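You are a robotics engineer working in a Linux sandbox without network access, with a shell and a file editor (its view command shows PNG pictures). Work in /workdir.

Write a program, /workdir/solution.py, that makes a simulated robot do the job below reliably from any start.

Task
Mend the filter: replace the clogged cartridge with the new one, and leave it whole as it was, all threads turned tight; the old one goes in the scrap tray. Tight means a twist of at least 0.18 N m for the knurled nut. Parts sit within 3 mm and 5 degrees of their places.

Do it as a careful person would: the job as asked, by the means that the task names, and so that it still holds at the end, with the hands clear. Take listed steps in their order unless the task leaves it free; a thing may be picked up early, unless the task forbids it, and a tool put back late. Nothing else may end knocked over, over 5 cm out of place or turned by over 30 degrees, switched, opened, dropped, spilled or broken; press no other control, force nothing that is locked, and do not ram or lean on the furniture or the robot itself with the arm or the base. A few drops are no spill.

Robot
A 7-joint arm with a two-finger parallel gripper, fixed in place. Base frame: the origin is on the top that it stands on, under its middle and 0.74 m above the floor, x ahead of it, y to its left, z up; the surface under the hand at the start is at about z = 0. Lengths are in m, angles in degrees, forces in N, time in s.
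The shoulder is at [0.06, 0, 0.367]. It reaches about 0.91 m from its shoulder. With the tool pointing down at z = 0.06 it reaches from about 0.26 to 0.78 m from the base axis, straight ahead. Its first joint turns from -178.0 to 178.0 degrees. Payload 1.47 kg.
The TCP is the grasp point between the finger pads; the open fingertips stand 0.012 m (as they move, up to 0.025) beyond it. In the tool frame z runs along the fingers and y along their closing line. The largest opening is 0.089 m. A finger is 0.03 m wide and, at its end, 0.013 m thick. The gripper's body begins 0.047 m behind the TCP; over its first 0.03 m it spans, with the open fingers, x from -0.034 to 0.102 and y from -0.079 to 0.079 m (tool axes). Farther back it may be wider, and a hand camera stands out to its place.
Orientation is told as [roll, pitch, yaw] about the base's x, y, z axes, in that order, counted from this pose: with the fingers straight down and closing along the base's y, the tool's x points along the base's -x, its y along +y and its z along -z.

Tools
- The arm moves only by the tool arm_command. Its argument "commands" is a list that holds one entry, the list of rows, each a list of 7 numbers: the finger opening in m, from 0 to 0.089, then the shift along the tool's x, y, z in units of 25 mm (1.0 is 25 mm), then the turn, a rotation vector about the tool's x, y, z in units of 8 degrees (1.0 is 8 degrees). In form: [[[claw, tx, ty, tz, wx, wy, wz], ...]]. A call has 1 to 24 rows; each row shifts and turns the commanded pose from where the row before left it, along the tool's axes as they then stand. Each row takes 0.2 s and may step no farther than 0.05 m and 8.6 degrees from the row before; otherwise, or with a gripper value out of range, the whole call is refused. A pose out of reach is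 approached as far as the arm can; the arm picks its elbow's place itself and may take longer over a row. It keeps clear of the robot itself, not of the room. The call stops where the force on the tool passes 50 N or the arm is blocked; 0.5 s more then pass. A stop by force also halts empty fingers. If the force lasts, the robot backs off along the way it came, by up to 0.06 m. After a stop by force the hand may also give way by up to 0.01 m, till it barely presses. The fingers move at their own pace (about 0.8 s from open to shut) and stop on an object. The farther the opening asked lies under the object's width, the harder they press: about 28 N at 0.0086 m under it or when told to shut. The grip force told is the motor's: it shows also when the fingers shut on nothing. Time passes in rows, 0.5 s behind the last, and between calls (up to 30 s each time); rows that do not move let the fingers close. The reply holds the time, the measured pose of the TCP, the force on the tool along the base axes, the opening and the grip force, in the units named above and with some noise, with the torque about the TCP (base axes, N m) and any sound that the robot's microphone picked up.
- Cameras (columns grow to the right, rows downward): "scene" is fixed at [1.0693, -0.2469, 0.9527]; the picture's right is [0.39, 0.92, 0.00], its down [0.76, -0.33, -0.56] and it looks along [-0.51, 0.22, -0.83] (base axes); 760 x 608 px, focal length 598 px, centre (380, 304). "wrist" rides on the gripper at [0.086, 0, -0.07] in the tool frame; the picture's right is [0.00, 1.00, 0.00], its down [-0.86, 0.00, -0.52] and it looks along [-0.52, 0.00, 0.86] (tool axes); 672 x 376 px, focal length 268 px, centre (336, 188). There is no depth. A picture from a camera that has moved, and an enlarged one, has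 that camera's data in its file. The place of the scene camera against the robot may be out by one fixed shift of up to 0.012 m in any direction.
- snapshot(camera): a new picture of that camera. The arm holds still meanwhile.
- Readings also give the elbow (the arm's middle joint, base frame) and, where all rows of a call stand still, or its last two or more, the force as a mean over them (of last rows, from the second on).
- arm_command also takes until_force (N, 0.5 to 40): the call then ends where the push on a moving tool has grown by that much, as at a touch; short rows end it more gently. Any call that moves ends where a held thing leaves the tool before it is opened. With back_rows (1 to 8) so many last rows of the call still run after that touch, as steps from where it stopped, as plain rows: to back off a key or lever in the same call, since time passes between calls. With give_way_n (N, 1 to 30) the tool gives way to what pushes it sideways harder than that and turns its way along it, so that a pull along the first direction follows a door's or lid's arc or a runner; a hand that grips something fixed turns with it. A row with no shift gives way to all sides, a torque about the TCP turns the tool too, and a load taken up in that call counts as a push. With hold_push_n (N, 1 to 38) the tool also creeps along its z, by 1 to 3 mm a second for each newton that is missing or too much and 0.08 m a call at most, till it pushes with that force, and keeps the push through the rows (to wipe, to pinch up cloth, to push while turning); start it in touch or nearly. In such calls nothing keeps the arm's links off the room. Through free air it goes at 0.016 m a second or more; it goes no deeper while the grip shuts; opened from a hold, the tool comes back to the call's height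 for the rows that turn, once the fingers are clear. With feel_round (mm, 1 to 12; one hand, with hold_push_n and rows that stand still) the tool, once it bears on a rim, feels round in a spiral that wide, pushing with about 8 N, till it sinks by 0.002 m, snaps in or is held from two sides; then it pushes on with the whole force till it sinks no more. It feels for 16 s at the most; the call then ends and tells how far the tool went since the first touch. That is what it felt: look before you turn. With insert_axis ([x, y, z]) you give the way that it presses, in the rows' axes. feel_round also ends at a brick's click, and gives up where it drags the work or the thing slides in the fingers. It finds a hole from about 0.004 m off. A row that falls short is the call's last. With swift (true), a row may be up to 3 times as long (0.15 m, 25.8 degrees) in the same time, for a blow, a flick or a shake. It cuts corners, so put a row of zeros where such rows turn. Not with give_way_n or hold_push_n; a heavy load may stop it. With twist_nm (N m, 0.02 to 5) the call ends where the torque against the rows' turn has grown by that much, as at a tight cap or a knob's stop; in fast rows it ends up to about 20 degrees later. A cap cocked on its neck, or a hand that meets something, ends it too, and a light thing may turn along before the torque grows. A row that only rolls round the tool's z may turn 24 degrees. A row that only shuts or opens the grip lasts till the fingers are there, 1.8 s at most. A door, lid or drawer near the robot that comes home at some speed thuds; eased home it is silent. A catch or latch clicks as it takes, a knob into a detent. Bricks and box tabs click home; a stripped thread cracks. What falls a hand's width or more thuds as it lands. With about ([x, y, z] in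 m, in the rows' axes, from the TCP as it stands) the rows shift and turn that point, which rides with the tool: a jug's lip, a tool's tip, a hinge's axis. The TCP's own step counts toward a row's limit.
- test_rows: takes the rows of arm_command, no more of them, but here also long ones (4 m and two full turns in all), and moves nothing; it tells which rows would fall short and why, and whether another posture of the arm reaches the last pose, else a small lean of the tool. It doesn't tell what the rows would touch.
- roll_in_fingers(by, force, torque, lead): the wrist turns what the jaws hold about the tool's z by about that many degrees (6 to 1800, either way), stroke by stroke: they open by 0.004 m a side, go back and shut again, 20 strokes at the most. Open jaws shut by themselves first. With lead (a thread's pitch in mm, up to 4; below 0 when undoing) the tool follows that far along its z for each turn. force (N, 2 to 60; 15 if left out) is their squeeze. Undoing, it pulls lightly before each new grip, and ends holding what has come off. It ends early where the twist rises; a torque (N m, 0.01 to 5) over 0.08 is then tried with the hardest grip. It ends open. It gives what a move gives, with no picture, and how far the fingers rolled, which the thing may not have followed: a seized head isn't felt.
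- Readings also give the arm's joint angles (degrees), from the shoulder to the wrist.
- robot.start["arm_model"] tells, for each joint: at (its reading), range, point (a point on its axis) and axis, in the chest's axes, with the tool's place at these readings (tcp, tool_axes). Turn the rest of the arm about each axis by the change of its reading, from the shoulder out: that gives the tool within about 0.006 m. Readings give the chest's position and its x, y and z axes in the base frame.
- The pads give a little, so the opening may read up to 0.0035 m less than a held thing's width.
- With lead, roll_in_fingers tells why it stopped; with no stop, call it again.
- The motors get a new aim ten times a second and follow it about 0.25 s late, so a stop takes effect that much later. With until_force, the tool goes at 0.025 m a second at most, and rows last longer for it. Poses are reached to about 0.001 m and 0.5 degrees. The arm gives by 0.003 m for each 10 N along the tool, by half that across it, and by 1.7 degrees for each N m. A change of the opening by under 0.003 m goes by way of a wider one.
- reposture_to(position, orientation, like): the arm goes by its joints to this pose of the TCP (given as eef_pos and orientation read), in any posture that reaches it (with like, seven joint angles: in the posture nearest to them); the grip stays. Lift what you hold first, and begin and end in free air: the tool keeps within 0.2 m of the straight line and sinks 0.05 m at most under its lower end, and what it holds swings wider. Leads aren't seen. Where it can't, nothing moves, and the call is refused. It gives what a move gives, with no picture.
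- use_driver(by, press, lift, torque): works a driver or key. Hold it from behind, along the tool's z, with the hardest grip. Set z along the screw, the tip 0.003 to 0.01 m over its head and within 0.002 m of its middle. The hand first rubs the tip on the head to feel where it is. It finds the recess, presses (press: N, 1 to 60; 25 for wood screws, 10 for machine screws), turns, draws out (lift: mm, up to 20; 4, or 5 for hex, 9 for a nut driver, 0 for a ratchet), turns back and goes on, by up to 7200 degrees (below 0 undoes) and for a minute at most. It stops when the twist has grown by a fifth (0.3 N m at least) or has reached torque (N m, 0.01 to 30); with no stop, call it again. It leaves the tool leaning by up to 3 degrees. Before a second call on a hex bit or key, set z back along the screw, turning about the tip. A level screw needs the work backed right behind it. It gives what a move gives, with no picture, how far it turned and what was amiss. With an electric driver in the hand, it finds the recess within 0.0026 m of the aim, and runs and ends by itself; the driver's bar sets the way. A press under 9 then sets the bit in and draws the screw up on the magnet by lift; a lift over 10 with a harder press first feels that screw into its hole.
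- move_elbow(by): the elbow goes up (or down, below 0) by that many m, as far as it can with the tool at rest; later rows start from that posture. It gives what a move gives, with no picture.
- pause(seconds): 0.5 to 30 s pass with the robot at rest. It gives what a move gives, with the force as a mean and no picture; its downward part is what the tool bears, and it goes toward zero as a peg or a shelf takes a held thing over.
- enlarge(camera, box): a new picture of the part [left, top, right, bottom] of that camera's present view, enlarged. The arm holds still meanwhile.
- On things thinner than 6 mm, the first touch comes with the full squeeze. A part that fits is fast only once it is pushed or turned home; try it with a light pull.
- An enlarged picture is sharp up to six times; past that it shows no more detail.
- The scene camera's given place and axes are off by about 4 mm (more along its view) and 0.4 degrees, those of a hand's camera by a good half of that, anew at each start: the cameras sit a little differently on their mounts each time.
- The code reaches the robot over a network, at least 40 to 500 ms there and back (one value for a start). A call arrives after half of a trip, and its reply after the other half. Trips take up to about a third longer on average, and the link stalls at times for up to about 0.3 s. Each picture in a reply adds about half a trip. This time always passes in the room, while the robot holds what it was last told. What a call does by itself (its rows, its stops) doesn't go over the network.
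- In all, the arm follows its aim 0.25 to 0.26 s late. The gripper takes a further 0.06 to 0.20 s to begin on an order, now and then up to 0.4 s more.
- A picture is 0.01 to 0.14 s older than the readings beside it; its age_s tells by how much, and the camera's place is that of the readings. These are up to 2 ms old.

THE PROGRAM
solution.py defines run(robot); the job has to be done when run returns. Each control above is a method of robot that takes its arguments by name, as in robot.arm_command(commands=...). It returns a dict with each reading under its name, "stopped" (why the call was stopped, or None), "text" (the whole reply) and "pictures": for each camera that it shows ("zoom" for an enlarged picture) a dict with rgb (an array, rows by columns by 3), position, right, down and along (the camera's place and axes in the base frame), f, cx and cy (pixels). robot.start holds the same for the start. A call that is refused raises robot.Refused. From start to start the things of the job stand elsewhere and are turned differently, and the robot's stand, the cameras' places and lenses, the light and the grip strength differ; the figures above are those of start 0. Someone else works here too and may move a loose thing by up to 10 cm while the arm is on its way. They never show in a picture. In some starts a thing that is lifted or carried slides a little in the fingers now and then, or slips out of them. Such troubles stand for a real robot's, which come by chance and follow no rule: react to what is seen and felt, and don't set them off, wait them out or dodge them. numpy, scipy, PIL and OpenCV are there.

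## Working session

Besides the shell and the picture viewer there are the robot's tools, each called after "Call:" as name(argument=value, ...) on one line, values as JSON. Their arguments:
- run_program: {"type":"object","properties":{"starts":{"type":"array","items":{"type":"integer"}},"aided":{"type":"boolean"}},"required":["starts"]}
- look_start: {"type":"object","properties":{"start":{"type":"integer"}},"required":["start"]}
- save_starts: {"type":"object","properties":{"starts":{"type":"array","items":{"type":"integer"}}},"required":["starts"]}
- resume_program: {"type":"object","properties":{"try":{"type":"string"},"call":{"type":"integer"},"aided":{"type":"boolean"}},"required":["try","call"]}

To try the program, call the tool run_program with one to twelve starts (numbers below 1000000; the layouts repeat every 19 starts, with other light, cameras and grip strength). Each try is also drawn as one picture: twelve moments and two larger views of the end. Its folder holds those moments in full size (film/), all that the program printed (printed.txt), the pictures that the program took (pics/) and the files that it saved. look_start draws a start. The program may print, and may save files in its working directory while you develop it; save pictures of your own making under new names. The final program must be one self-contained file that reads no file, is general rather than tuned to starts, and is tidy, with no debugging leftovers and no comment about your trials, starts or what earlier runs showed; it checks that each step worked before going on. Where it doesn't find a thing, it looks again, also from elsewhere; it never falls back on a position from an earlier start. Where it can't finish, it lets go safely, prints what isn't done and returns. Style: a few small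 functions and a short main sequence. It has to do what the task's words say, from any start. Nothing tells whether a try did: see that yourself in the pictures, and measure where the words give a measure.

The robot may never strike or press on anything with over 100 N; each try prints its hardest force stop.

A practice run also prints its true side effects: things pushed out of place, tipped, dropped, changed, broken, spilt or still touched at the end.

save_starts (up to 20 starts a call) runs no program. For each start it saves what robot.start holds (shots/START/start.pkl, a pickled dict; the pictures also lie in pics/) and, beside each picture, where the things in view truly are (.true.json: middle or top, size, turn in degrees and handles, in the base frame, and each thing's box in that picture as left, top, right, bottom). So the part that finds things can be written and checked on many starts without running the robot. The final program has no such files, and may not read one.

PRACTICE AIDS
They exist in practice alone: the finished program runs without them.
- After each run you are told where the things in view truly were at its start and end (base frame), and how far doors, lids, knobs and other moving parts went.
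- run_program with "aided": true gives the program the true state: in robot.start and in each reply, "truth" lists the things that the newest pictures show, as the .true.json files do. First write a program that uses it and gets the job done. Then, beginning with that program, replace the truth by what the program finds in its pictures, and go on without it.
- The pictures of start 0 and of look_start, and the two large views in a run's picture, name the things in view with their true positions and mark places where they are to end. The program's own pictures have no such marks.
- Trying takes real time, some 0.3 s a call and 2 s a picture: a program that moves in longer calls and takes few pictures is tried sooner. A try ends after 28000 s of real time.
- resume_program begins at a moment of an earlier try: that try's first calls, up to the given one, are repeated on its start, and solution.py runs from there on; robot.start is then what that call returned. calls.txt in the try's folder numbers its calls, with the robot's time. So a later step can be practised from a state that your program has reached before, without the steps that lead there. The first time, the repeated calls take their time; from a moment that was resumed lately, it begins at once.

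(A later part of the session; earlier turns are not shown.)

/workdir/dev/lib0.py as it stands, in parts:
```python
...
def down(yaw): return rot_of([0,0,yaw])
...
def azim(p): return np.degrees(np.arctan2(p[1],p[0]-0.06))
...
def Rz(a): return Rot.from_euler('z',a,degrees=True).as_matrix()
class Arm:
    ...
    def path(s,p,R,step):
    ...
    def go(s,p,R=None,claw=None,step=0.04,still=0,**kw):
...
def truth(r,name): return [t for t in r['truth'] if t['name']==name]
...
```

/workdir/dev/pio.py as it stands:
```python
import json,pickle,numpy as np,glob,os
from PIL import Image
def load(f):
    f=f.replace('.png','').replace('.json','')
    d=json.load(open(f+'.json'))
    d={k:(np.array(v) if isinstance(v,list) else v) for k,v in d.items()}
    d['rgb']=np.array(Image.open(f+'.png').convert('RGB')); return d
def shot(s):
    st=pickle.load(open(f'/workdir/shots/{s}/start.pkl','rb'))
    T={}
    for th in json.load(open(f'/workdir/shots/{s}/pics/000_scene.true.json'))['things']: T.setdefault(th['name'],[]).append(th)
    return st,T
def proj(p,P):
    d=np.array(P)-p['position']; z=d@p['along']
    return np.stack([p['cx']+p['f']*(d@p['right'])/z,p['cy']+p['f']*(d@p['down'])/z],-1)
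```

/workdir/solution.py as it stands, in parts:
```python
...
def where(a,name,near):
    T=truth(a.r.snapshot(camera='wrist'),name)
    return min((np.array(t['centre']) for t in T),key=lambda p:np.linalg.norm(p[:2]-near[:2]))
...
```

View /tmp/o.png

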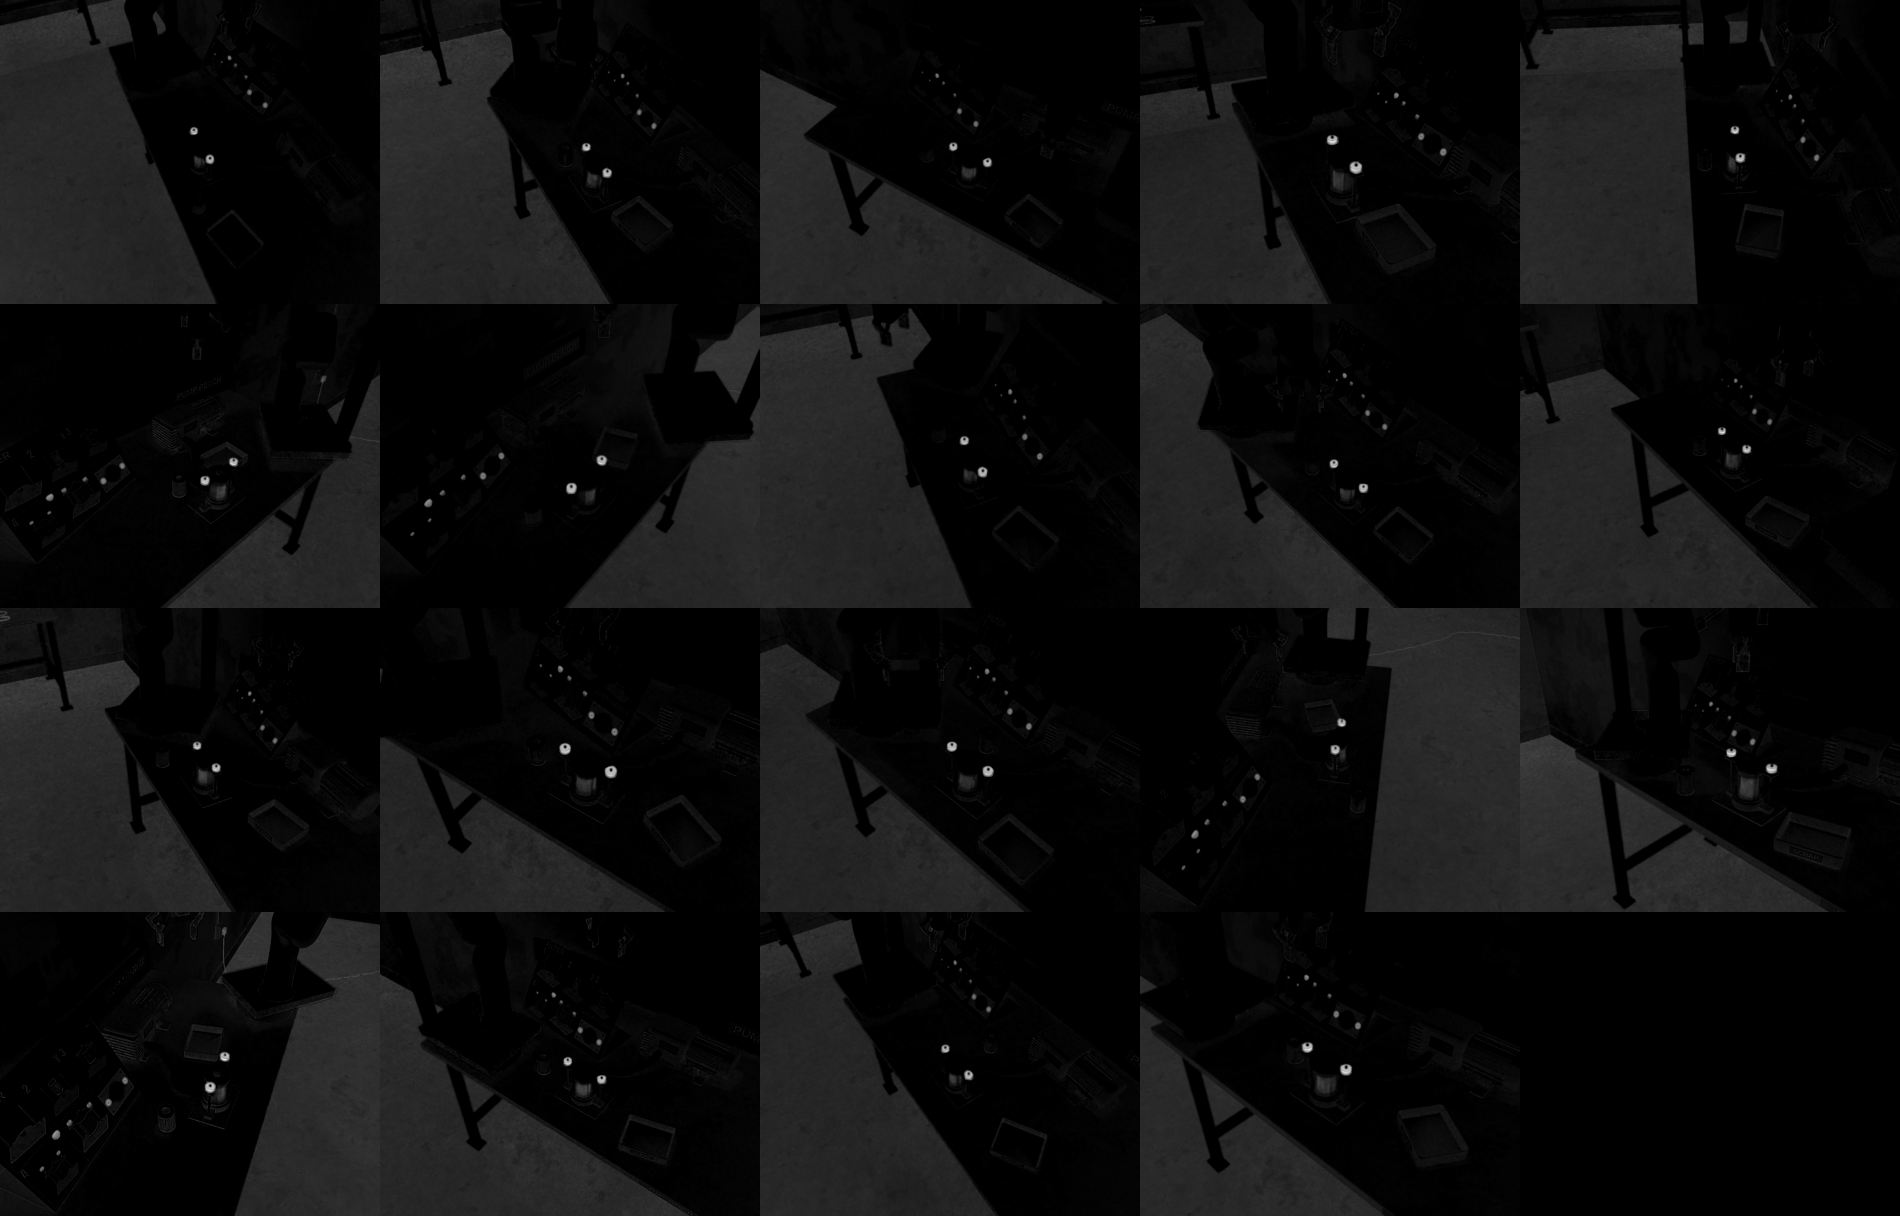

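```bash
cd /workdir; cat > dev/v0.py <<'E'
import numpy as np, cv2
from scipy.ndimage import map_coordinates
from scipy.optimize import least_squares
from scipy.spatial.transform import Rotation as Rot
UP=np.array([0,0,1.])
class View:
    def __init__(s,pic,white=None,fix=np.zeros(6)):
        rgb=pic['rgb'].astype('f4')
        if white is None:
            L=rgb.sum(2); pale=(L>np.percentile(L,55))&(rgb.max(2)<250)
            white=3*np.median(rgb[pale]/L[pale,None],0)
        s.white=white; s.rgb=rgb/white
        s.f=pic['f']; s.c=np.array([pic['cx'],pic['cy']])
        s.told=np.array(pic['position']),Rot.from_matrix(np.array([pic['right'],pic['down'],pic['along']]).T).as_matrix()
        s.correct(fix)
    def correct(s,fix):
        p,R=s.told; s.p=p+R@fix[:3]; s.R=R@Rot.from_rotvec(fix[3:]).as_matrix(); return s
    def project(s,P):
        d=(P-s.p)@s.R
        return s.c-0.5+s.f*d[...,:2]/np.maximum(d[...,2:],1e-3)
    def at(s,uv,z):
        d=s.R@np.append((np.array(uv)+0.5-s.c)/s.f,1); return s.p+d*(z-s.p[2])/d[2]
def ring(r,z,n=72,centre=(0,0)):
    a=(np.arange(n)+.5)*2*np.pi/n; out=np.stack([np.cos(a),np.sin(a),0*a],1)
    return out*r+[*centre,z],out
def align(view,img,P,N,sign,pose,spread,reaches,extra=None):
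    T=np.cross(UP,N); p0,R0=pose
    def place(x,Q): return p0+x[:3]+Q@(Rot.from_rotvec(x[3:6]).as_matrix()@R0).T
    x=np.zeros(6); scale=view.f/np.linalg.norm(p0-view.p)
    for reach in reaches:
        uv=view.project(place(x,P)); t=view.project(place(x,P+T*1e-4))-uv; o=view.project(place(x,P+N*1e-4))-uv
        n=np.stack([t[:,1],-t[:,0]],1); n/=np.linalg.norm(n,axis=1)[:,None]; n*=np.sign((n*o).sum(1))[:,None]
        s=np.linspace(-1,1,41)*reach*scale
        sm=cv2.GaussianBlur(img,(0,0),max(1,reach*scale/12))
        pts=uv[:,None]+n[:,None]*s[:,None]
        prof=map_coordinates(sm,[pts[...,1],pts[...,0]],order=1,cval=np.nan)
        g=np.nan_to_num(np.gradient(prof,axis=1)); g=np.where(sign[:,None]==0,abs(g),g*sign[:,None])
        k=np.argmax(g[:,1:-1],1)+1; i=np.arange(len(k)); a,b,c=g[i,k-1],g[i,k],g[i,k+1]
        ok=(b>a)&(b>c)&(b>0.1*np.percentile(b,75))
        off=s[k]+(s[1]-s[0])*.5*(a-c)/np.minimum(a-2*b+c,-1e-9)
        goal=uv+n*off[:,None]
        def miss(x): return ((view.project(place(x,P))-goal)*n).sum(1)/scale
        sig=reach/6
        x=least_squares(lambda x:np.concatenate([np.arcsinh(miss(x)[ok]/sig),x/spread]),x,x_scale=spread).x
    m=miss(x)
    return (p0+x[:3],Rot.from_rotvec(x[3:]).as_matrix()@R0),m,ok,goal,view.project(place(x,P))
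E
cat > /tmp/c.py <<'E'
import sys; sys.path.insert(0,'/workdir/dev')
from pio import *
from v0 import *
for s in (0,9,14):
    st,T=shot(s); nuts=[np.array(t['centre']) for t in T['knurled nut']]
    h=T['filter hood'][0]; a=np.radians(h['yaw'])
    fs=sorted(glob.glob(f'/workdir/runs/011_start{s}/pics/*.png'))
    white=View(load(fs[2])).white
    obs=[]; tiles=[]
    for f in [f for f in fs if 'zoom' in f][:10]:
        v=View(load(f),white); g=v.rgb[...,1]-v.rgb[...,2]
        br=cv2.GaussianBlur(g,(0,0),2)/(cv2.GaussianBlur(v.rgb.sum(2),(0,0),2)+30)
        k=np.argmin([np.linalg.norm(v.project(n)-[336,188]) for n in nuts]); c=nuts[k]+[0,0,.008]
        cam=v.p-c
        P1,N1=ring(.0138,0,144); P2,N2=ring(.0138,-.010,144)
        k1=N1@cam<.0138-.1*np.linalg.norm(cam[:2]); k2=N2@cam>.0138+.1*np.linalg.norm(cam[:2])
        P=np.vstack([P1[k1],P2[k2]]);N=np.vstack([N1[k1],N2[k2]])
        pose,m,ok,goal,uv=align(v,np.minimum(br,.2).astype('f4'),P,N,-np.ones(len(P)),(c,np.eye(3)),np.array([.005,.005,.0003,1e-4,1e-4,1e-4]),[.005,.002,.001,.0007])
        n1=k1.sum()
        print(s,f[-12:],k,np.round((pose[0]-c)*1000,2),'rms %.3f'%(1000*np.std(m[ok])),'far %.3f near %.3f'%(1000*np.median(m[:n1]),1000*np.median(m[n1:])),ok.mean().round(2),round(v.f/np.linalg.norm(cam)/1000,1))
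        obs.append((v,k,v.project(pose[0])))
        im=np.clip(v.rgb,0,255).astype('u1').copy()
        for q in uv: cv2.circle(im,tuple(np.round(q).astype(int)),1,(0,0,255),-1)
        tiles.append(im)
    def res(x):
        N=[np.append(x[6:8],.141),np.append(x[8:10],.141)]
        return np.concatenate([(v.correct(x[:6]).project(N[k])-uv)/v.f*np.linalg.norm(v.p-N[k])*1000 for v,k,uv in obs]+[x[:3]/.003*.1,x[3:6]/.005*.1])
    r=least_squares(res,np.r_[np.zeros(6),nuts[0][:2],nuts[1][:2]],x_scale=1e-3)
    print('fix',np.round(r.x[:3]*1000,2),np.degrees(r.x[3:6]).round(2),'nuts',r.x[6:].round(4),np.linalg.norm(r.x[6:8]-r.x[8:10]).round(5),'res',r.fun.round(2))
Image.fromarray(np.vstack([np.hstack(tiles[i:i+3]) for i in range(0,6,3)])).save('/tmp/o.png')
E
python3 /tmp/c.py
```

```text
0 011_zoom.png 1 [ 0.58 -1.49 -2.25] rms 0.222 far 0.105 near 0.061 0.99 7.8
0 013_zoom.png 0 [-0.92 -1.66 -2.57] rms 0.217 far 0.072 near 0.118 0.99 8.0
0 018_zoom.png 1 [-0.8  -0.76 -2.3 ] rms 0.162 far 0.087 near 0.102 0.98 7.9
0 020_zoom.png 0 [-2.63 -1.4  -3.18] rms 0.236 far 0.106 near 0.219 0.99 8.1
0 025_zoom.png 1 [-1.17 -0.36 -2.41] rms 0.139 far 0.062 near 0.080 0.98 7.9
0 027_zoom.png 0 [-2.88 -0.2  -2.93] rms 0.251 far 0.144 near 0.114 1.0 8.1
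0 032_zoom.png 1 [-0.01  1.52 -2.91] rms 0.159 far 0.103 near 0.059 0.99 7.9
0 034_zoom.png 0 [-1.79  1.35 -2.97] rms 0.190 far 0.062 near 0.082 0.97 7.9
0 041_zoom.png 1 [-1.13 -0.79 -2.31] rms 0.233 far 0.077 near 0.617 0.94 7.8
0 044_zoom.png 0 [-1.82 -0.71 -2.39] rms 0.207 far 0.153 near 0.241 0.98 8.4
fix [-0.32  0.71  0.1 ] [ 0.13 -0.01 -0.02] nuts [0.486  0.0197 0.6129 0.0198] 0.12692 res [-0.11 -0.13  0.18 -0.04  0.32  0.12  0.05  0.18 -0.26  0.12 -0.2   0.19
  0.08 -0.25  0.08 -0.11 -0.15 -0.05  0.03 -0.02 -0.01  0.02  0.    0.05
 -0.   -0.01]
9 011_zoom.png 1 [ 2.37 -0.59 -4.01] rms 0.129 far 0.106 near 0.097 1.0 7.9
9 013_zoom.png 0 [ 3.54 -0.49 -3.66] rms 0.213 far 0.104 near 0.125 0.96 8.0
9 018_zoom.png 1 [-0.38 -2.23 -3.6 ] rms 0.221 far 0.148 near 0.300 0.93 8.0
9 020_zoom.png 0 [ 0.41 -2.24 -3.89] rms 0.117 far 0.068 near 0.099 1.0 7.9
9 024_zoom.png 1 [-2.42 -1.25 -2.68] rms 0.222 far 0.074 near 0.136 0.94 8.1
9 027_zoom.png 0 [-2.08 -1.07 -2.6 ] rms 0.140 far 0.068 near 0.657 0.8 7.9
9 031_zoom.png 1 [-3.28  1.79 -2.98] rms 0.211 far 0.061 near 0.153 0.96 7.9
9 033_zoom.png 0 [-2.45  2.03 -3.31] rms 0.158 far 0.090 near 0.145 0.96 7.9
9 040_zoom.png 1 [-0.66 -1.86 -2.9 ] rms 0.192 far 0.155 near 0.243 0.96 8.4
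9 042_zoom.png 0 [-0.76 -1.78 -2.82] rms 0.143 far 0.085 near 0.346 0.89 7.8
fix [-1.76  0.44 -0.4 ] [ 0.13 -0.15 -0.02] nuts [0.6128 0.1809 0.4869 0.1808] 0.12591 res [-0.17  0.01 -0.08  0.    0.11  0.05  0.3  -0.09 -0.15 -0.02 -0.1  -0.05
 -0.08  0.03  0.2   0.    0.07 -0.02 -0.11  0.08 -0.06  0.01 -0.01  0.05
 -0.05 -0.01]
14 011_zoom.png 1 [-0.91  0.59 -2.24] rms 0.167 far 0.040 near 0.066 0.99 7.9
14 013_zoom.png 0 [-3.02  0.92 -2.2 ] rms 0.240 far 0.046 near 0.180 0.96 7.9
14 018_zoom.png 1 [ 0.58  1.97 -1.55] rms 0.171 far 0.060 near 0.139 0.94 7.9
14 020_zoom.png 0 [-1.77  1.75 -2.27] rms 0.229 far 0.099 near 0.130 1.0 8.1
14 025_zoom.png 1 [ 1.45  0.84 -2.34] rms 0.128 far 0.056 near 0.074 0.99 7.9
14 027_zoom.png 0 [-0.34  0.89 -2.36] rms 0.221 far 0.096 near 0.038 0.99 8.1
14 032_zoom.png 1 [ 2.12 -0.41 -2.96] rms 0.191 far 0.086 near 0.114 0.97 7.9
14 034_zoom.png 0 [-0.2  -0.13 -2.71] rms 0.204 far 0.067 near 0.090 0.99 7.9
14 041_zoom.png 1 [ 1.1   1.46 -2.87] rms 0.189 far 0.081 near 0.410 0.97 7.8
14 043_zoom.png 0 [-0.32  1.   -2.33] rms 0.160 far 0.124 near 0.092 0.99 8.4
fix [1.21 0.88 1.06] [ 0.02  0.05 -0.04] nuts [ 0.2513 -0.2238  0.3414 -0.3129] 0.12671 res [-0.23 -0.16  0.08 -0.09  0.28  0.02  0.02 -0.06 -0.16  0.11  0.01  0.18
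 -0.11  0.04  0.02 -0.06  0.05  0.02  0.07 -0.01  0.04  0.03  0.04  0.01
  0.02 -0.01]
```

View /tmp/o.png

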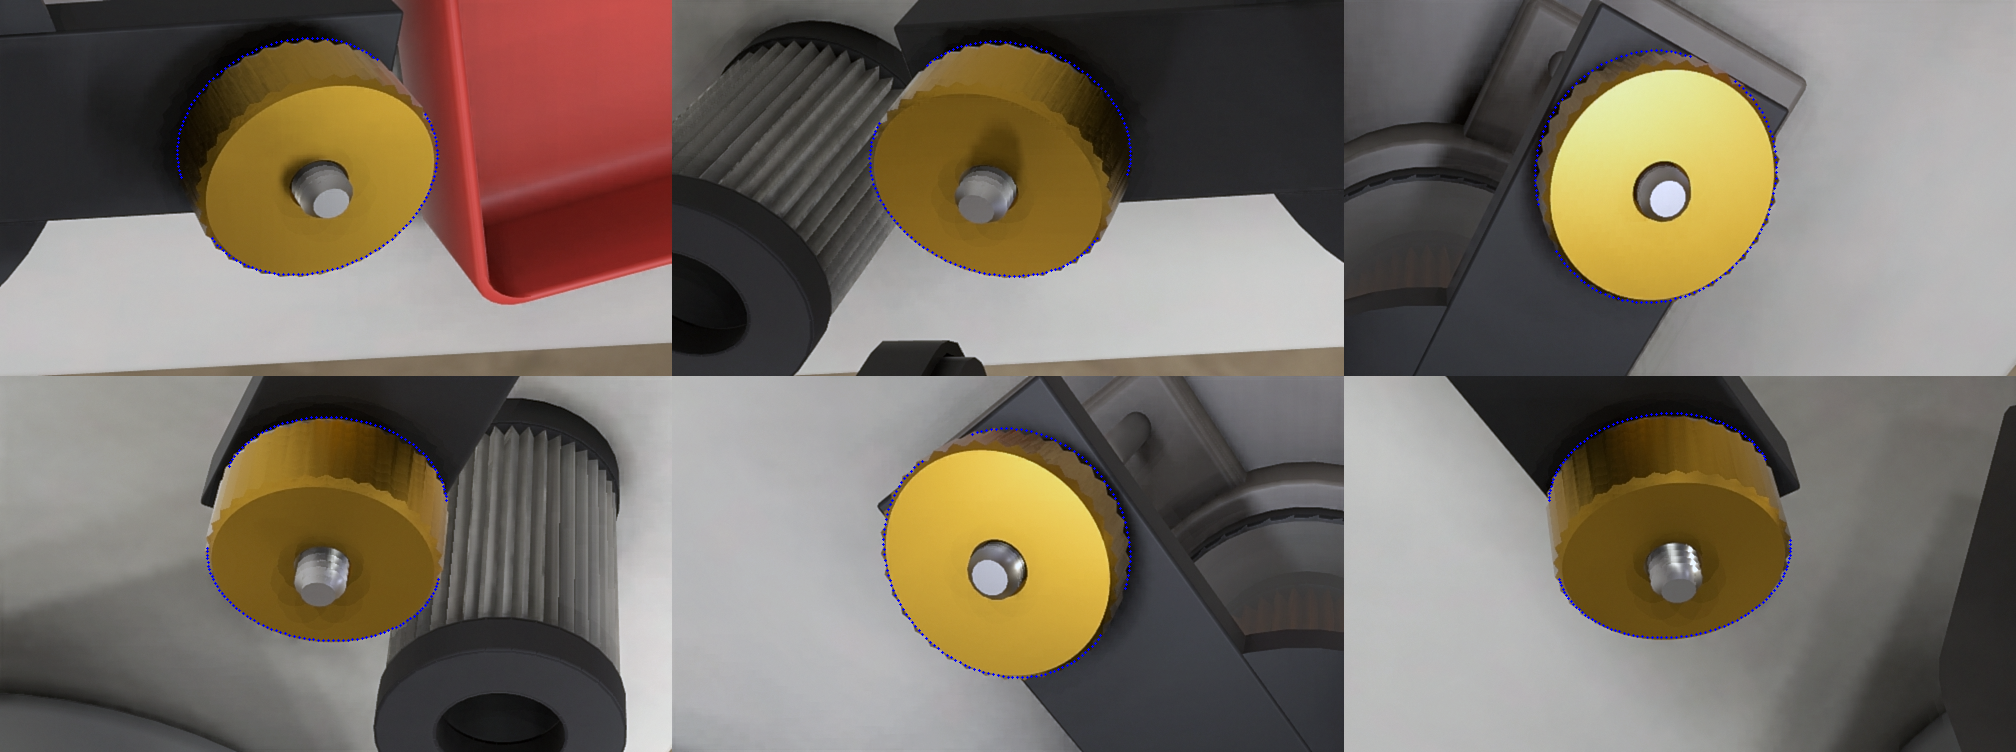

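```bash
cd /workdir; cat dev/lib0.py > solution.py; cat >> solution.py <<'E'
LOG=[]
def shot(a,tag,P=None,half=0):
    if P is None: p=a.r.snapshot(camera='wrist')['pictures']['wrist']
    else:
        c=a.p+a.R@[0.086,0,-0.071]; d=a.R.T@(np.array(P)-c); z=d@[-.517,0,.856]; u=336+268*d[1]/z; v=188+268*(d@[-.856,0,-.517])/z; h=268*half/z
        p=a.r.enlarge(camera='wrist',box=[float(max(0,u-h)),float(max(0,v-h)),float(min(672,u+h)),float(min(376,v+h))])['pictures']['zoom']
    LOG.append((tag,p,a.p,a.R))
    return p
def run(robot):
    a=Arm(robot)
    h=truth(robot.start,'filter hood')[0]; c=np.array(h['centre'][:2]); fy=h['yaw']
    W=lambda x,y: c+Rz(fy)[:2,:2]@[x,y]
    cart=np.array(truth(robot.start,'new cartridge')[0]['centre'][:2])
    a.go([*a.p[:2],0.42])
    nat=azim(c)+180
    for dy,z,lean in [(0,.36,0),(80,.36,0),(80,.2,0),(0,.22,0),(0,.22,25),(-80,.2,0),(-80,.36,0)]:
        a.go([*c,z],down(nat+dy)@Rot.from_euler('y',lean,degrees=True).as_matrix(),still=3)
        if z<.3: shot(a,'nut',[*W(.064,0),.138],.022); p=shot(a,'nut',[*W(-.064,0),.138],.022); shot(a,'hood',[*c,.125],.06)
        else: p=shot(a,'survey')
    r=np.hypot(cart[0]-.06,cart[1]); q=np.array([.06,0])+(cart-[.06,0])*np.clip(r,.27,.68)/r
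    a.go([*q,.3],down(azim(q)+180)); a.go([*q,.2],still=3); shot(a,'cartwide'); shot(a,'cart',[*cart,.05],.05)
    pickle.dump((LOG,robot.start['truth']),open('log.pkl','wb'))
E
```

```text
(no output)
```

Call:
run_program(starts=[0,1,2,3,4,5,12,13,14,15,16,17], aided=true)

```text
start 0: the program ran to its end; ended at 43 s after 28 calls; force stops 0; side effects: none; picture: runs/013_start0/film.png
truly, at the start (base frame, m): new cartridge middle [0.699, -0.058, 0.035], turned -28.0 degrees; filter hood middle [0.55, 0.02, 0.09], turned 0.0 degrees; knurled nut middle [0.486, 0.02, 0.133], turned 0.0 degrees; knurled nut middle [0.614, 0.02, 0.133], turned 0.0 degrees; clogged cartridge middle [0.55, 0.02, 0.065], turned 0.0 degrees; scrap tray top [0.847, -0.001, 0.004], turned 14.0 degrees; leaflet middle [0.237, 0.383, 0.133], turned 13.0 degrees
truly, at the end (base frame, m): new cartridge middle [0.699, -0.058, 0.035], turned -28.0 degrees; filter hood middle [0.55, 0.02, 0.09], turned 0.0 degrees; knurled nut middle [0.486, 0.02, 0.133], turned 0.0 degrees; knurled nut middle [0.614, 0.02, 0.133], turned 0.0 degrees; clogged cartridge middle [0.55, 0.02, 0.065], turned 0.0 degrees; scrap tray top [0.847, -0.001, 0.004], turned 14.0 degrees; scrap tray middle [0.847, -0.001, 0.018], turned 14.0 degrees

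start 1: the program ran to its end; ended at 29 s after 27 calls; force stops 0; side effects: none; picture: runs/013_start1/film.png
truly, at the start (base frame, m): new cartridge middle [0.321, 0.238, 0.035], turned 0.0 degrees; filter hood middle [0.41, 0.368, 0.09], turned 45.0 degrees; knurled nut middle [0.365, 0.323, 0.133], turned 45.0 degrees; knurled nut middle [0.455, 0.413, 0.133], turned 45.0 degrees; clogged cartridge middle [0.41, 0.368, 0.065], turned 45.0 degrees; scrap tray top [0.51, 0.541, 0.004], turned 55.0 degrees
truly, at the end (base frame, m): new cartridge middle [0.321, 0.238, 0.035], turned 0.0 degrees; filter hood middle [0.41, 0.368, 0.09], turned 45.0 degrees; knurled nut middle [0.365, 0.323, 0.133], turned 45.0 degrees; knurled nut middle [0.455, 0.413, 0.133], turned 45.0 degrees; clogged cartridge middle [0.41, 0.368, 0.065], turned 45.0 degrees; scrap tray top [0.51, 0.541, 0.004], turned 55.0 degrees; scrap tray middle [0.51, 0.541, 0.018], turned 55.0 degrees; leaflet middle [-0.07, 0.417, 0.133], turned 46.0 degrees

start 2: the program ran to its end; ended at 29 s after 27 calls; force stops 0; side effects: none; picture: runs/013_start2/film.png
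truly, at the start (base frame, m): new cartridge middle [0.731, 0.273, 0.035], turned 35.0 degrees; filter hood middle [0.55, 0.28, 0.09], turned -180.0 degrees; knurled nut middle [0.614, 0.28, 0.133], turned -180.0 degrees; knurled nut middle [0.486, 0.28, 0.133], turned -180.0 degrees; clogged cartridge middle [0.55, 0.28, 0.065], turned -180.0 degrees; scrap tray top [0.288, 0.32, 0.004], turned 165.0 degrees; scrap tray middle [0.288, 0.32, 0.018], turned 165.0 degrees
truly, at the end (base frame, m): new cartridge middle [0.731, 0.273, 0.035], turned 35.0 degrees; filter hood middle [0.55, 0.28, 0.09], turned -180.0 degrees; knurled nut middle [0.614, 0.28, 0.133], turned -180.0 degrees; knurled nut middle [0.486, 0.28, 0.133], turned -180.0 degrees; clogged cartridge middle [0.55, 0.28, 0.065], turned -180.0 degrees; scrap tray top [0.288, 0.32, 0.004], turned 165.0 degrees; leaflet middle [0.794, -0.032, 0.133], turned 163.0 degrees

start 3: the program ran to its end; ended at 38 s after 28 calls; force stops 0; side effects: none; picture: runs/013_start3/film.png
truly, at the start (base frame, m): new cartridge middle [0.303, 0.066, 0.035], turned 38.0 degrees; filter hood middle [0.45, 0.02, 0.09], turned 0.0 degrees; knurled nut middle [0.386, 0.02, 0.133], turned 0.0 degrees; knurled nut middle [0.514, 0.02, 0.133], turned 0.0 degrees; clogged cartridge middle [0.45, 0.02, 0.065], turned 0.0 degrees; scrap tray top [0.635, 0.057, 0.004], turned 0.0 degrees; scrap tray middle [0.635, 0.057, 0.018], turned 0.0 degrees
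truly, at the end (base frame, m): new cartridge middle [0.303, 0.066, 0.035], turned 38.0 degrees; filter hood middle [0.45, 0.02, 0.09], turned 0.0 degrees; knurled nut middle [0.386, 0.02, 0.133], turned 0.0 degrees; knurled nut middle [0.514, 0.02, 0.133], turned 0.0 degrees; clogged cartridge middle [0.45, 0.02, 0.065], turned 0.0 degrees; scrap tray top [0.635, 0.057, 0.004], turned 0.0 degrees; leaflet middle [0.274, 0.371, 0.133], turned 4.0 degrees; scrap tray middle [0.635, 0.057, 0.018], turned 0.0 degrees

start 4: the program ran to its end; ended at 39 s after 28 calls; force stops 0; side effects: none; picture: runs/013_start4/film.png
truly, at the start (base frame, m): new cartridge middle [0.504, -0.08, 0.035], turned 82.0 degrees; filter hood middle [0.55, 0.02, 0.09], turned 0.0 degrees; knurled nut middle [0.486, 0.02, 0.133], turned 0.0 degrees; knurled nut middle [0.614, 0.02, 0.133], turned 0.0 degrees; clogged cartridge middle [0.55, 0.02, 0.065], turned 0.0 degrees; scrap tray top [0.79, 0.059, 0.004], turned -18.0 degrees; leaflet middle [0.367, 0.295, 0.133], turned 14.0 degrees
truly, at the end (base frame, m): new cartridge middle [0.504, -0.08, 0.035], turned 82.0 degrees; filter hood middle [0.55, 0.02, 0.09], turned 0.0 degrees; knurled nut middle [0.486, 0.02, 0.133], turned 0.0 degrees; knurled nut middle [0.614, 0.02, 0.133], turned 0.0 degrees; clogged cartridge middle [0.55, 0.02, 0.065], turned 0.0 degrees; scrap tray top [0.79, 0.059, 0.004], turned -18.0 degrees; scrap tray middle [0.79, 0.059, 0.018], turned -18.0 degrees; leaflet middle [0.367, 0.295, 0.133], turned 14.0 degrees

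start 5: the program ran to its end; ended at 32 s after 27 calls; force stops 0; side effects: none; picture: runs/013_start5/film.png
truly, at the start (base frame, m): new cartridge middle [0.46, 0.339, 0.035], turned 171.0 degrees; filter hood middle [0.332, 0.375, 0.09], turned -135.0 degrees; knurled nut middle [0.378, 0.42, 0.133], turned -135.0 degrees; knurled nut middle [0.287, 0.33, 0.133], turned -135.0 degrees; clogged cartridge middle [0.332, 0.375, 0.065], turned -135.0 degrees; scrap tray top [0.301, 0.167, 0.004], turned -139.0 degrees; scrap tray middle [0.301, 0.167, 0.018], turned -139.0 degrees
truly, at the end (base frame, m): new cartridge middle [0.46, 0.339, 0.035], turned 171.0 degrees; filter hood middle [0.332, 0.375, 0.09], turned -135.0 degrees; knurled nut middle [0.378, 0.42, 0.133], turned -135.0 degrees; knurled nut middle [0.287, 0.33, 0.133], turned -135.0 degrees; clogged cartridge middle [0.332, 0.375, 0.065], turned -135.0 degrees; scrap tray top [0.301, 0.167, 0.004], turned -139.0 degrees; scrap tray middle [0.301, 0.167, 0.018], turned -139.0 degrees; leaflet middle [0.808, 0.402, 0.133], turned -120.0 degrees

start 12: the program ran to its end; ended at 28 s after 27 calls; force stops 0; side effects: none; picture: runs/013_start12/film.png
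truly, at the start (base frame, m): new cartridge middle [0.161, 0.362, 0.035], turned -51.0 degrees; filter hood middle [0.339, 0.297, 0.09], turned 45.0 degrees; knurled nut middle [0.294, 0.252, 0.133], turned 45.0 degrees; knurled nut middle [0.385, 0.342, 0.133], turned 45.0 degrees; clogged cartridge middle [0.339, 0.297, 0.065], turned 45.0 degrees; scrap tray top [0.531, 0.407, 0.004], turned 41.0 degrees
truly, at the end (base frame, m): new cartridge middle [0.161, 0.362, 0.035], turned -51.0 degrees; filter hood middle [0.339, 0.297, 0.09], turned 45.0 degrees; knurled nut middle [0.294, 0.252, 0.133], turned 45.0 degrees; knurled nut middle [0.385, 0.342, 0.133], turned 45.0 degrees; clogged cartridge middle [0.339, 0.297, 0.065], turned 45.0 degrees; scrap tray top [0.531, 0.407, 0.004], turned 41.0 degrees; leaflet middle [-0.064, 0.449, 0.133], turned 34.0 degrees; scrap tray middle [0.531, 0.407, 0.018], turned 41.0 degrees

start 13: the program ran to its end; ended at 31 s after 28 calls; force stops 0; side effects: none; picture: runs/013_start13/film.png
truly, at the start (base frame, m): new cartridge middle [0.718, 0.272, 0.035], turned -111.0 degrees; filter hood middle [0.55, 0.18, 0.09], turned -180.0 degrees; knurled nut middle [0.614, 0.18, 0.133], turned -180.0 degrees; knurled nut middle [0.486, 0.18, 0.133], turned -180.0 degrees; clogged cartridge middle [0.55, 0.18, 0.065], turned -180.0 degrees; scrap tray top [0.322, 0.081, 0.004], turned -154.0 degrees; scrap tray middle [0.322, 0.081, 0.018], turned -154.0 degrees
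truly, at the end (base frame, m): new cartridge middle [0.718, 0.272, 0.035], turned -111.0 degrees; filter hood middle [0.55, 0.18, 0.09], turned -180.0 degrees; knurled nut middle [0.614, 0.18, 0.133], turned -180.0 degrees; knurled nut middle [0.486, 0.18, 0.133], turned -180.0 degrees; clogged cartridge middle [0.55, 0.18, 0.065], turned -180.0 degrees; scrap tray top [0.322, 0.081, 0.004], turned -154.0 degrees

start 14: the program ran to its end; ended at 37 s after 27 calls; force stops 0; side effects: none; picture: runs/013_start14/film.png
truly, at the start (base frame, m): new cartridge middle [0.128, -0.196, 0.035], turned 133.0 degrees; filter hood middle [0.297, -0.269, 0.09], turned -45.0 degrees; knurled nut middle [0.252, -0.223, 0.133], turned -45.0 degrees; knurled nut middle [0.342, -0.314, 0.133], turned -45.0 degrees; clogged cartridge middle [0.297, -0.269, 0.065], turned -45.0 degrees; scrap tray top [0.423, -0.436, 0.004], turned -29.0 degrees; scrap tray middle [0.423, -0.436, 0.018], turned -29.0 degrees
truly, at the end (base frame, m): new cartridge middle [0.128, -0.196, 0.035], turned 133.0 degrees; filter hood middle [0.297, -0.269, 0.09], turned -45.0 degrees; knurled nut middle [0.252, -0.223, 0.133], turned -45.0 degrees; knurled nut middle [0.342, -0.314, 0.133], turned -45.0 degrees; clogged cartridge middle [0.297, -0.269, 0.065], turned -45.0 degrees; scrap tray top [0.423, -0.436, 0.004], turned -29.0 degrees; scrap tray middle [0.423, -0.436, 0.018], turned -29.0 degrees

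start 15: the program ran to its end; ended at 29 s after 27 calls; force stops 0; side effects: none; picture: runs/013_start15/film.png
truly, at the start (base frame, m): new cartridge middle [0.396, -0.567, 0.035], turned -10.0 degrees; filter hood middle [0.375, -0.403, 0.09], turned 135.0 degrees; knurled nut middle [0.42, -0.448, 0.133], turned 135.0 degrees; knurled nut middle [0.33, -0.358, 0.133], turned 135.0 degrees; clogged cartridge middle [0.375, -0.403, 0.065], turned 135.0 degrees; scrap tray top [0.125, -0.324, 0.004], turned 145.0 degrees; scrap tray middle [0.125, -0.324, 0.018], turned 145.0 degrees
truly, at the end (base frame, m): new cartridge middle [0.396, -0.567, 0.035], turned -10.0 degrees; filter hood middle [0.375, -0.403, 0.09], turned 135.0 degrees; knurled nut middle [0.42, -0.448, 0.133], turned 135.0 degrees; knurled nut middle [0.33, -0.358, 0.133], turned 135.0 degrees; clogged cartridge middle [0.375, -0.403, 0.065], turned 135.0 degrees; scrap tray top [0.125, -0.324, 0.004], turned 145.0 degrees; leaflet middle [0.312, -0.811, 0.133], turned 134.0 degrees; scrap tray middle [0.125, -0.324, 0.018], turned 145.0 degrees

start 16: the program ran to its end; ended at 31 s after 27 calls; force stops 0; side effects: none; picture: runs/013_start16/film.png
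truly, at the start (base frame, m): new cartridge middle [0.038, -0.217, 0.035], turned 17.0 degrees; filter hood middle [0.02, -0.4, 0.09], turned -90.0 degrees; knurled nut middle [0.02, -0.336, 0.133], turned -90.0 degrees; knurled nut middle [0.02, -0.464, 0.133], turned -90.0 degrees; clogged cartridge middle [0.02, -0.4, 0.065], turned -90.0 degrees; scrap tray top [-0.01, -0.655, 0.004], turned -76.0 degrees; leaflet middle [0.308, -0.158, 0.133], turned -98.0 degrees
truly, at the end (base frame, m): new cartridge middle [0.038, -0.217, 0.035], turned 17.0 degrees; filter hood middle [0.02, -0.4, 0.09], turned -90.0 degrees; knurled nut middle [0.02, -0.336, 0.133], turned -90.0 degrees; knurled nut middle [0.02, -0.464, 0.133], turned -90.0 degrees; clogged cartridge middle [0.02, -0.4, 0.065], turned -90.0 degrees; scrap tray top [-0.01, -0.655, 0.004], turned -76.0 degrees; leaflet middle [0.308, -0.158, 0.133], turned -98.0 degrees; scrap tray middle [-0.01, -0.655, 0.018], turned -76.0 degrees

start 17: the program ran to its end; ended at 33 s after 28 calls; force stops 0; side effects: none; picture: runs/013_start17/film.png
truly, at the start (base frame, m): new cartridge middle [0.491, 0.22, 0.035], turned 15.0 degrees; filter hood middle [0.55, 0.02, 0.09], turned 0.0 degrees; knurled nut middle [0.486, 0.02, 0.133], turned 0.0 degrees; knurled nut middle [0.614, 0.02, 0.133], turned 0.0 degrees; clogged cartridge middle [0.55, 0.02, 0.065], turned 0.0 degrees; scrap tray top [0.844, 0.045, 0.004], turned 31.0 degrees
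truly, at the end (base frame, m): new cartridge middle [0.491, 0.22, 0.035], turned 15.0 degrees; filter hood middle [0.55, 0.02, 0.09], turned 0.0 degrees; knurled nut middle [0.486, 0.02, 0.133], turned 0.0 degrees; knurled nut middle [0.614, 0.02, 0.133], turned 0.0 degrees; clogged cartridge middle [0.55, 0.02, 0.065], turned 0.0 degrees; scrap tray top [0.844, 0.045, 0.004], turned 31.0 degrees; leaflet middle [0.184, 0.365, 0.133], turned 2.0 degrees; scrap tray middle [0.844, 0.045, 0.018], turned 31.0 degrees
```

```bash
cd /workdir; ls runs/013*/log.pkl; cat runs/013*/printed.txt | head
```

```text
runs/013_start0/log.pkl
runs/013_start1/log.pkl
runs/013_start12/log.pkl
runs/013_start13/log.pkl
runs/013_start14/log.pkl
runs/013_start15/log.pkl
runs/013_start16/log.pkl
runs/013_start17/log.pkl
runs/013_start2/log.pkl
runs/013_start3/log.pkl
runs/013_start4/log.pkl
runs/013_start5/log.pkl
```

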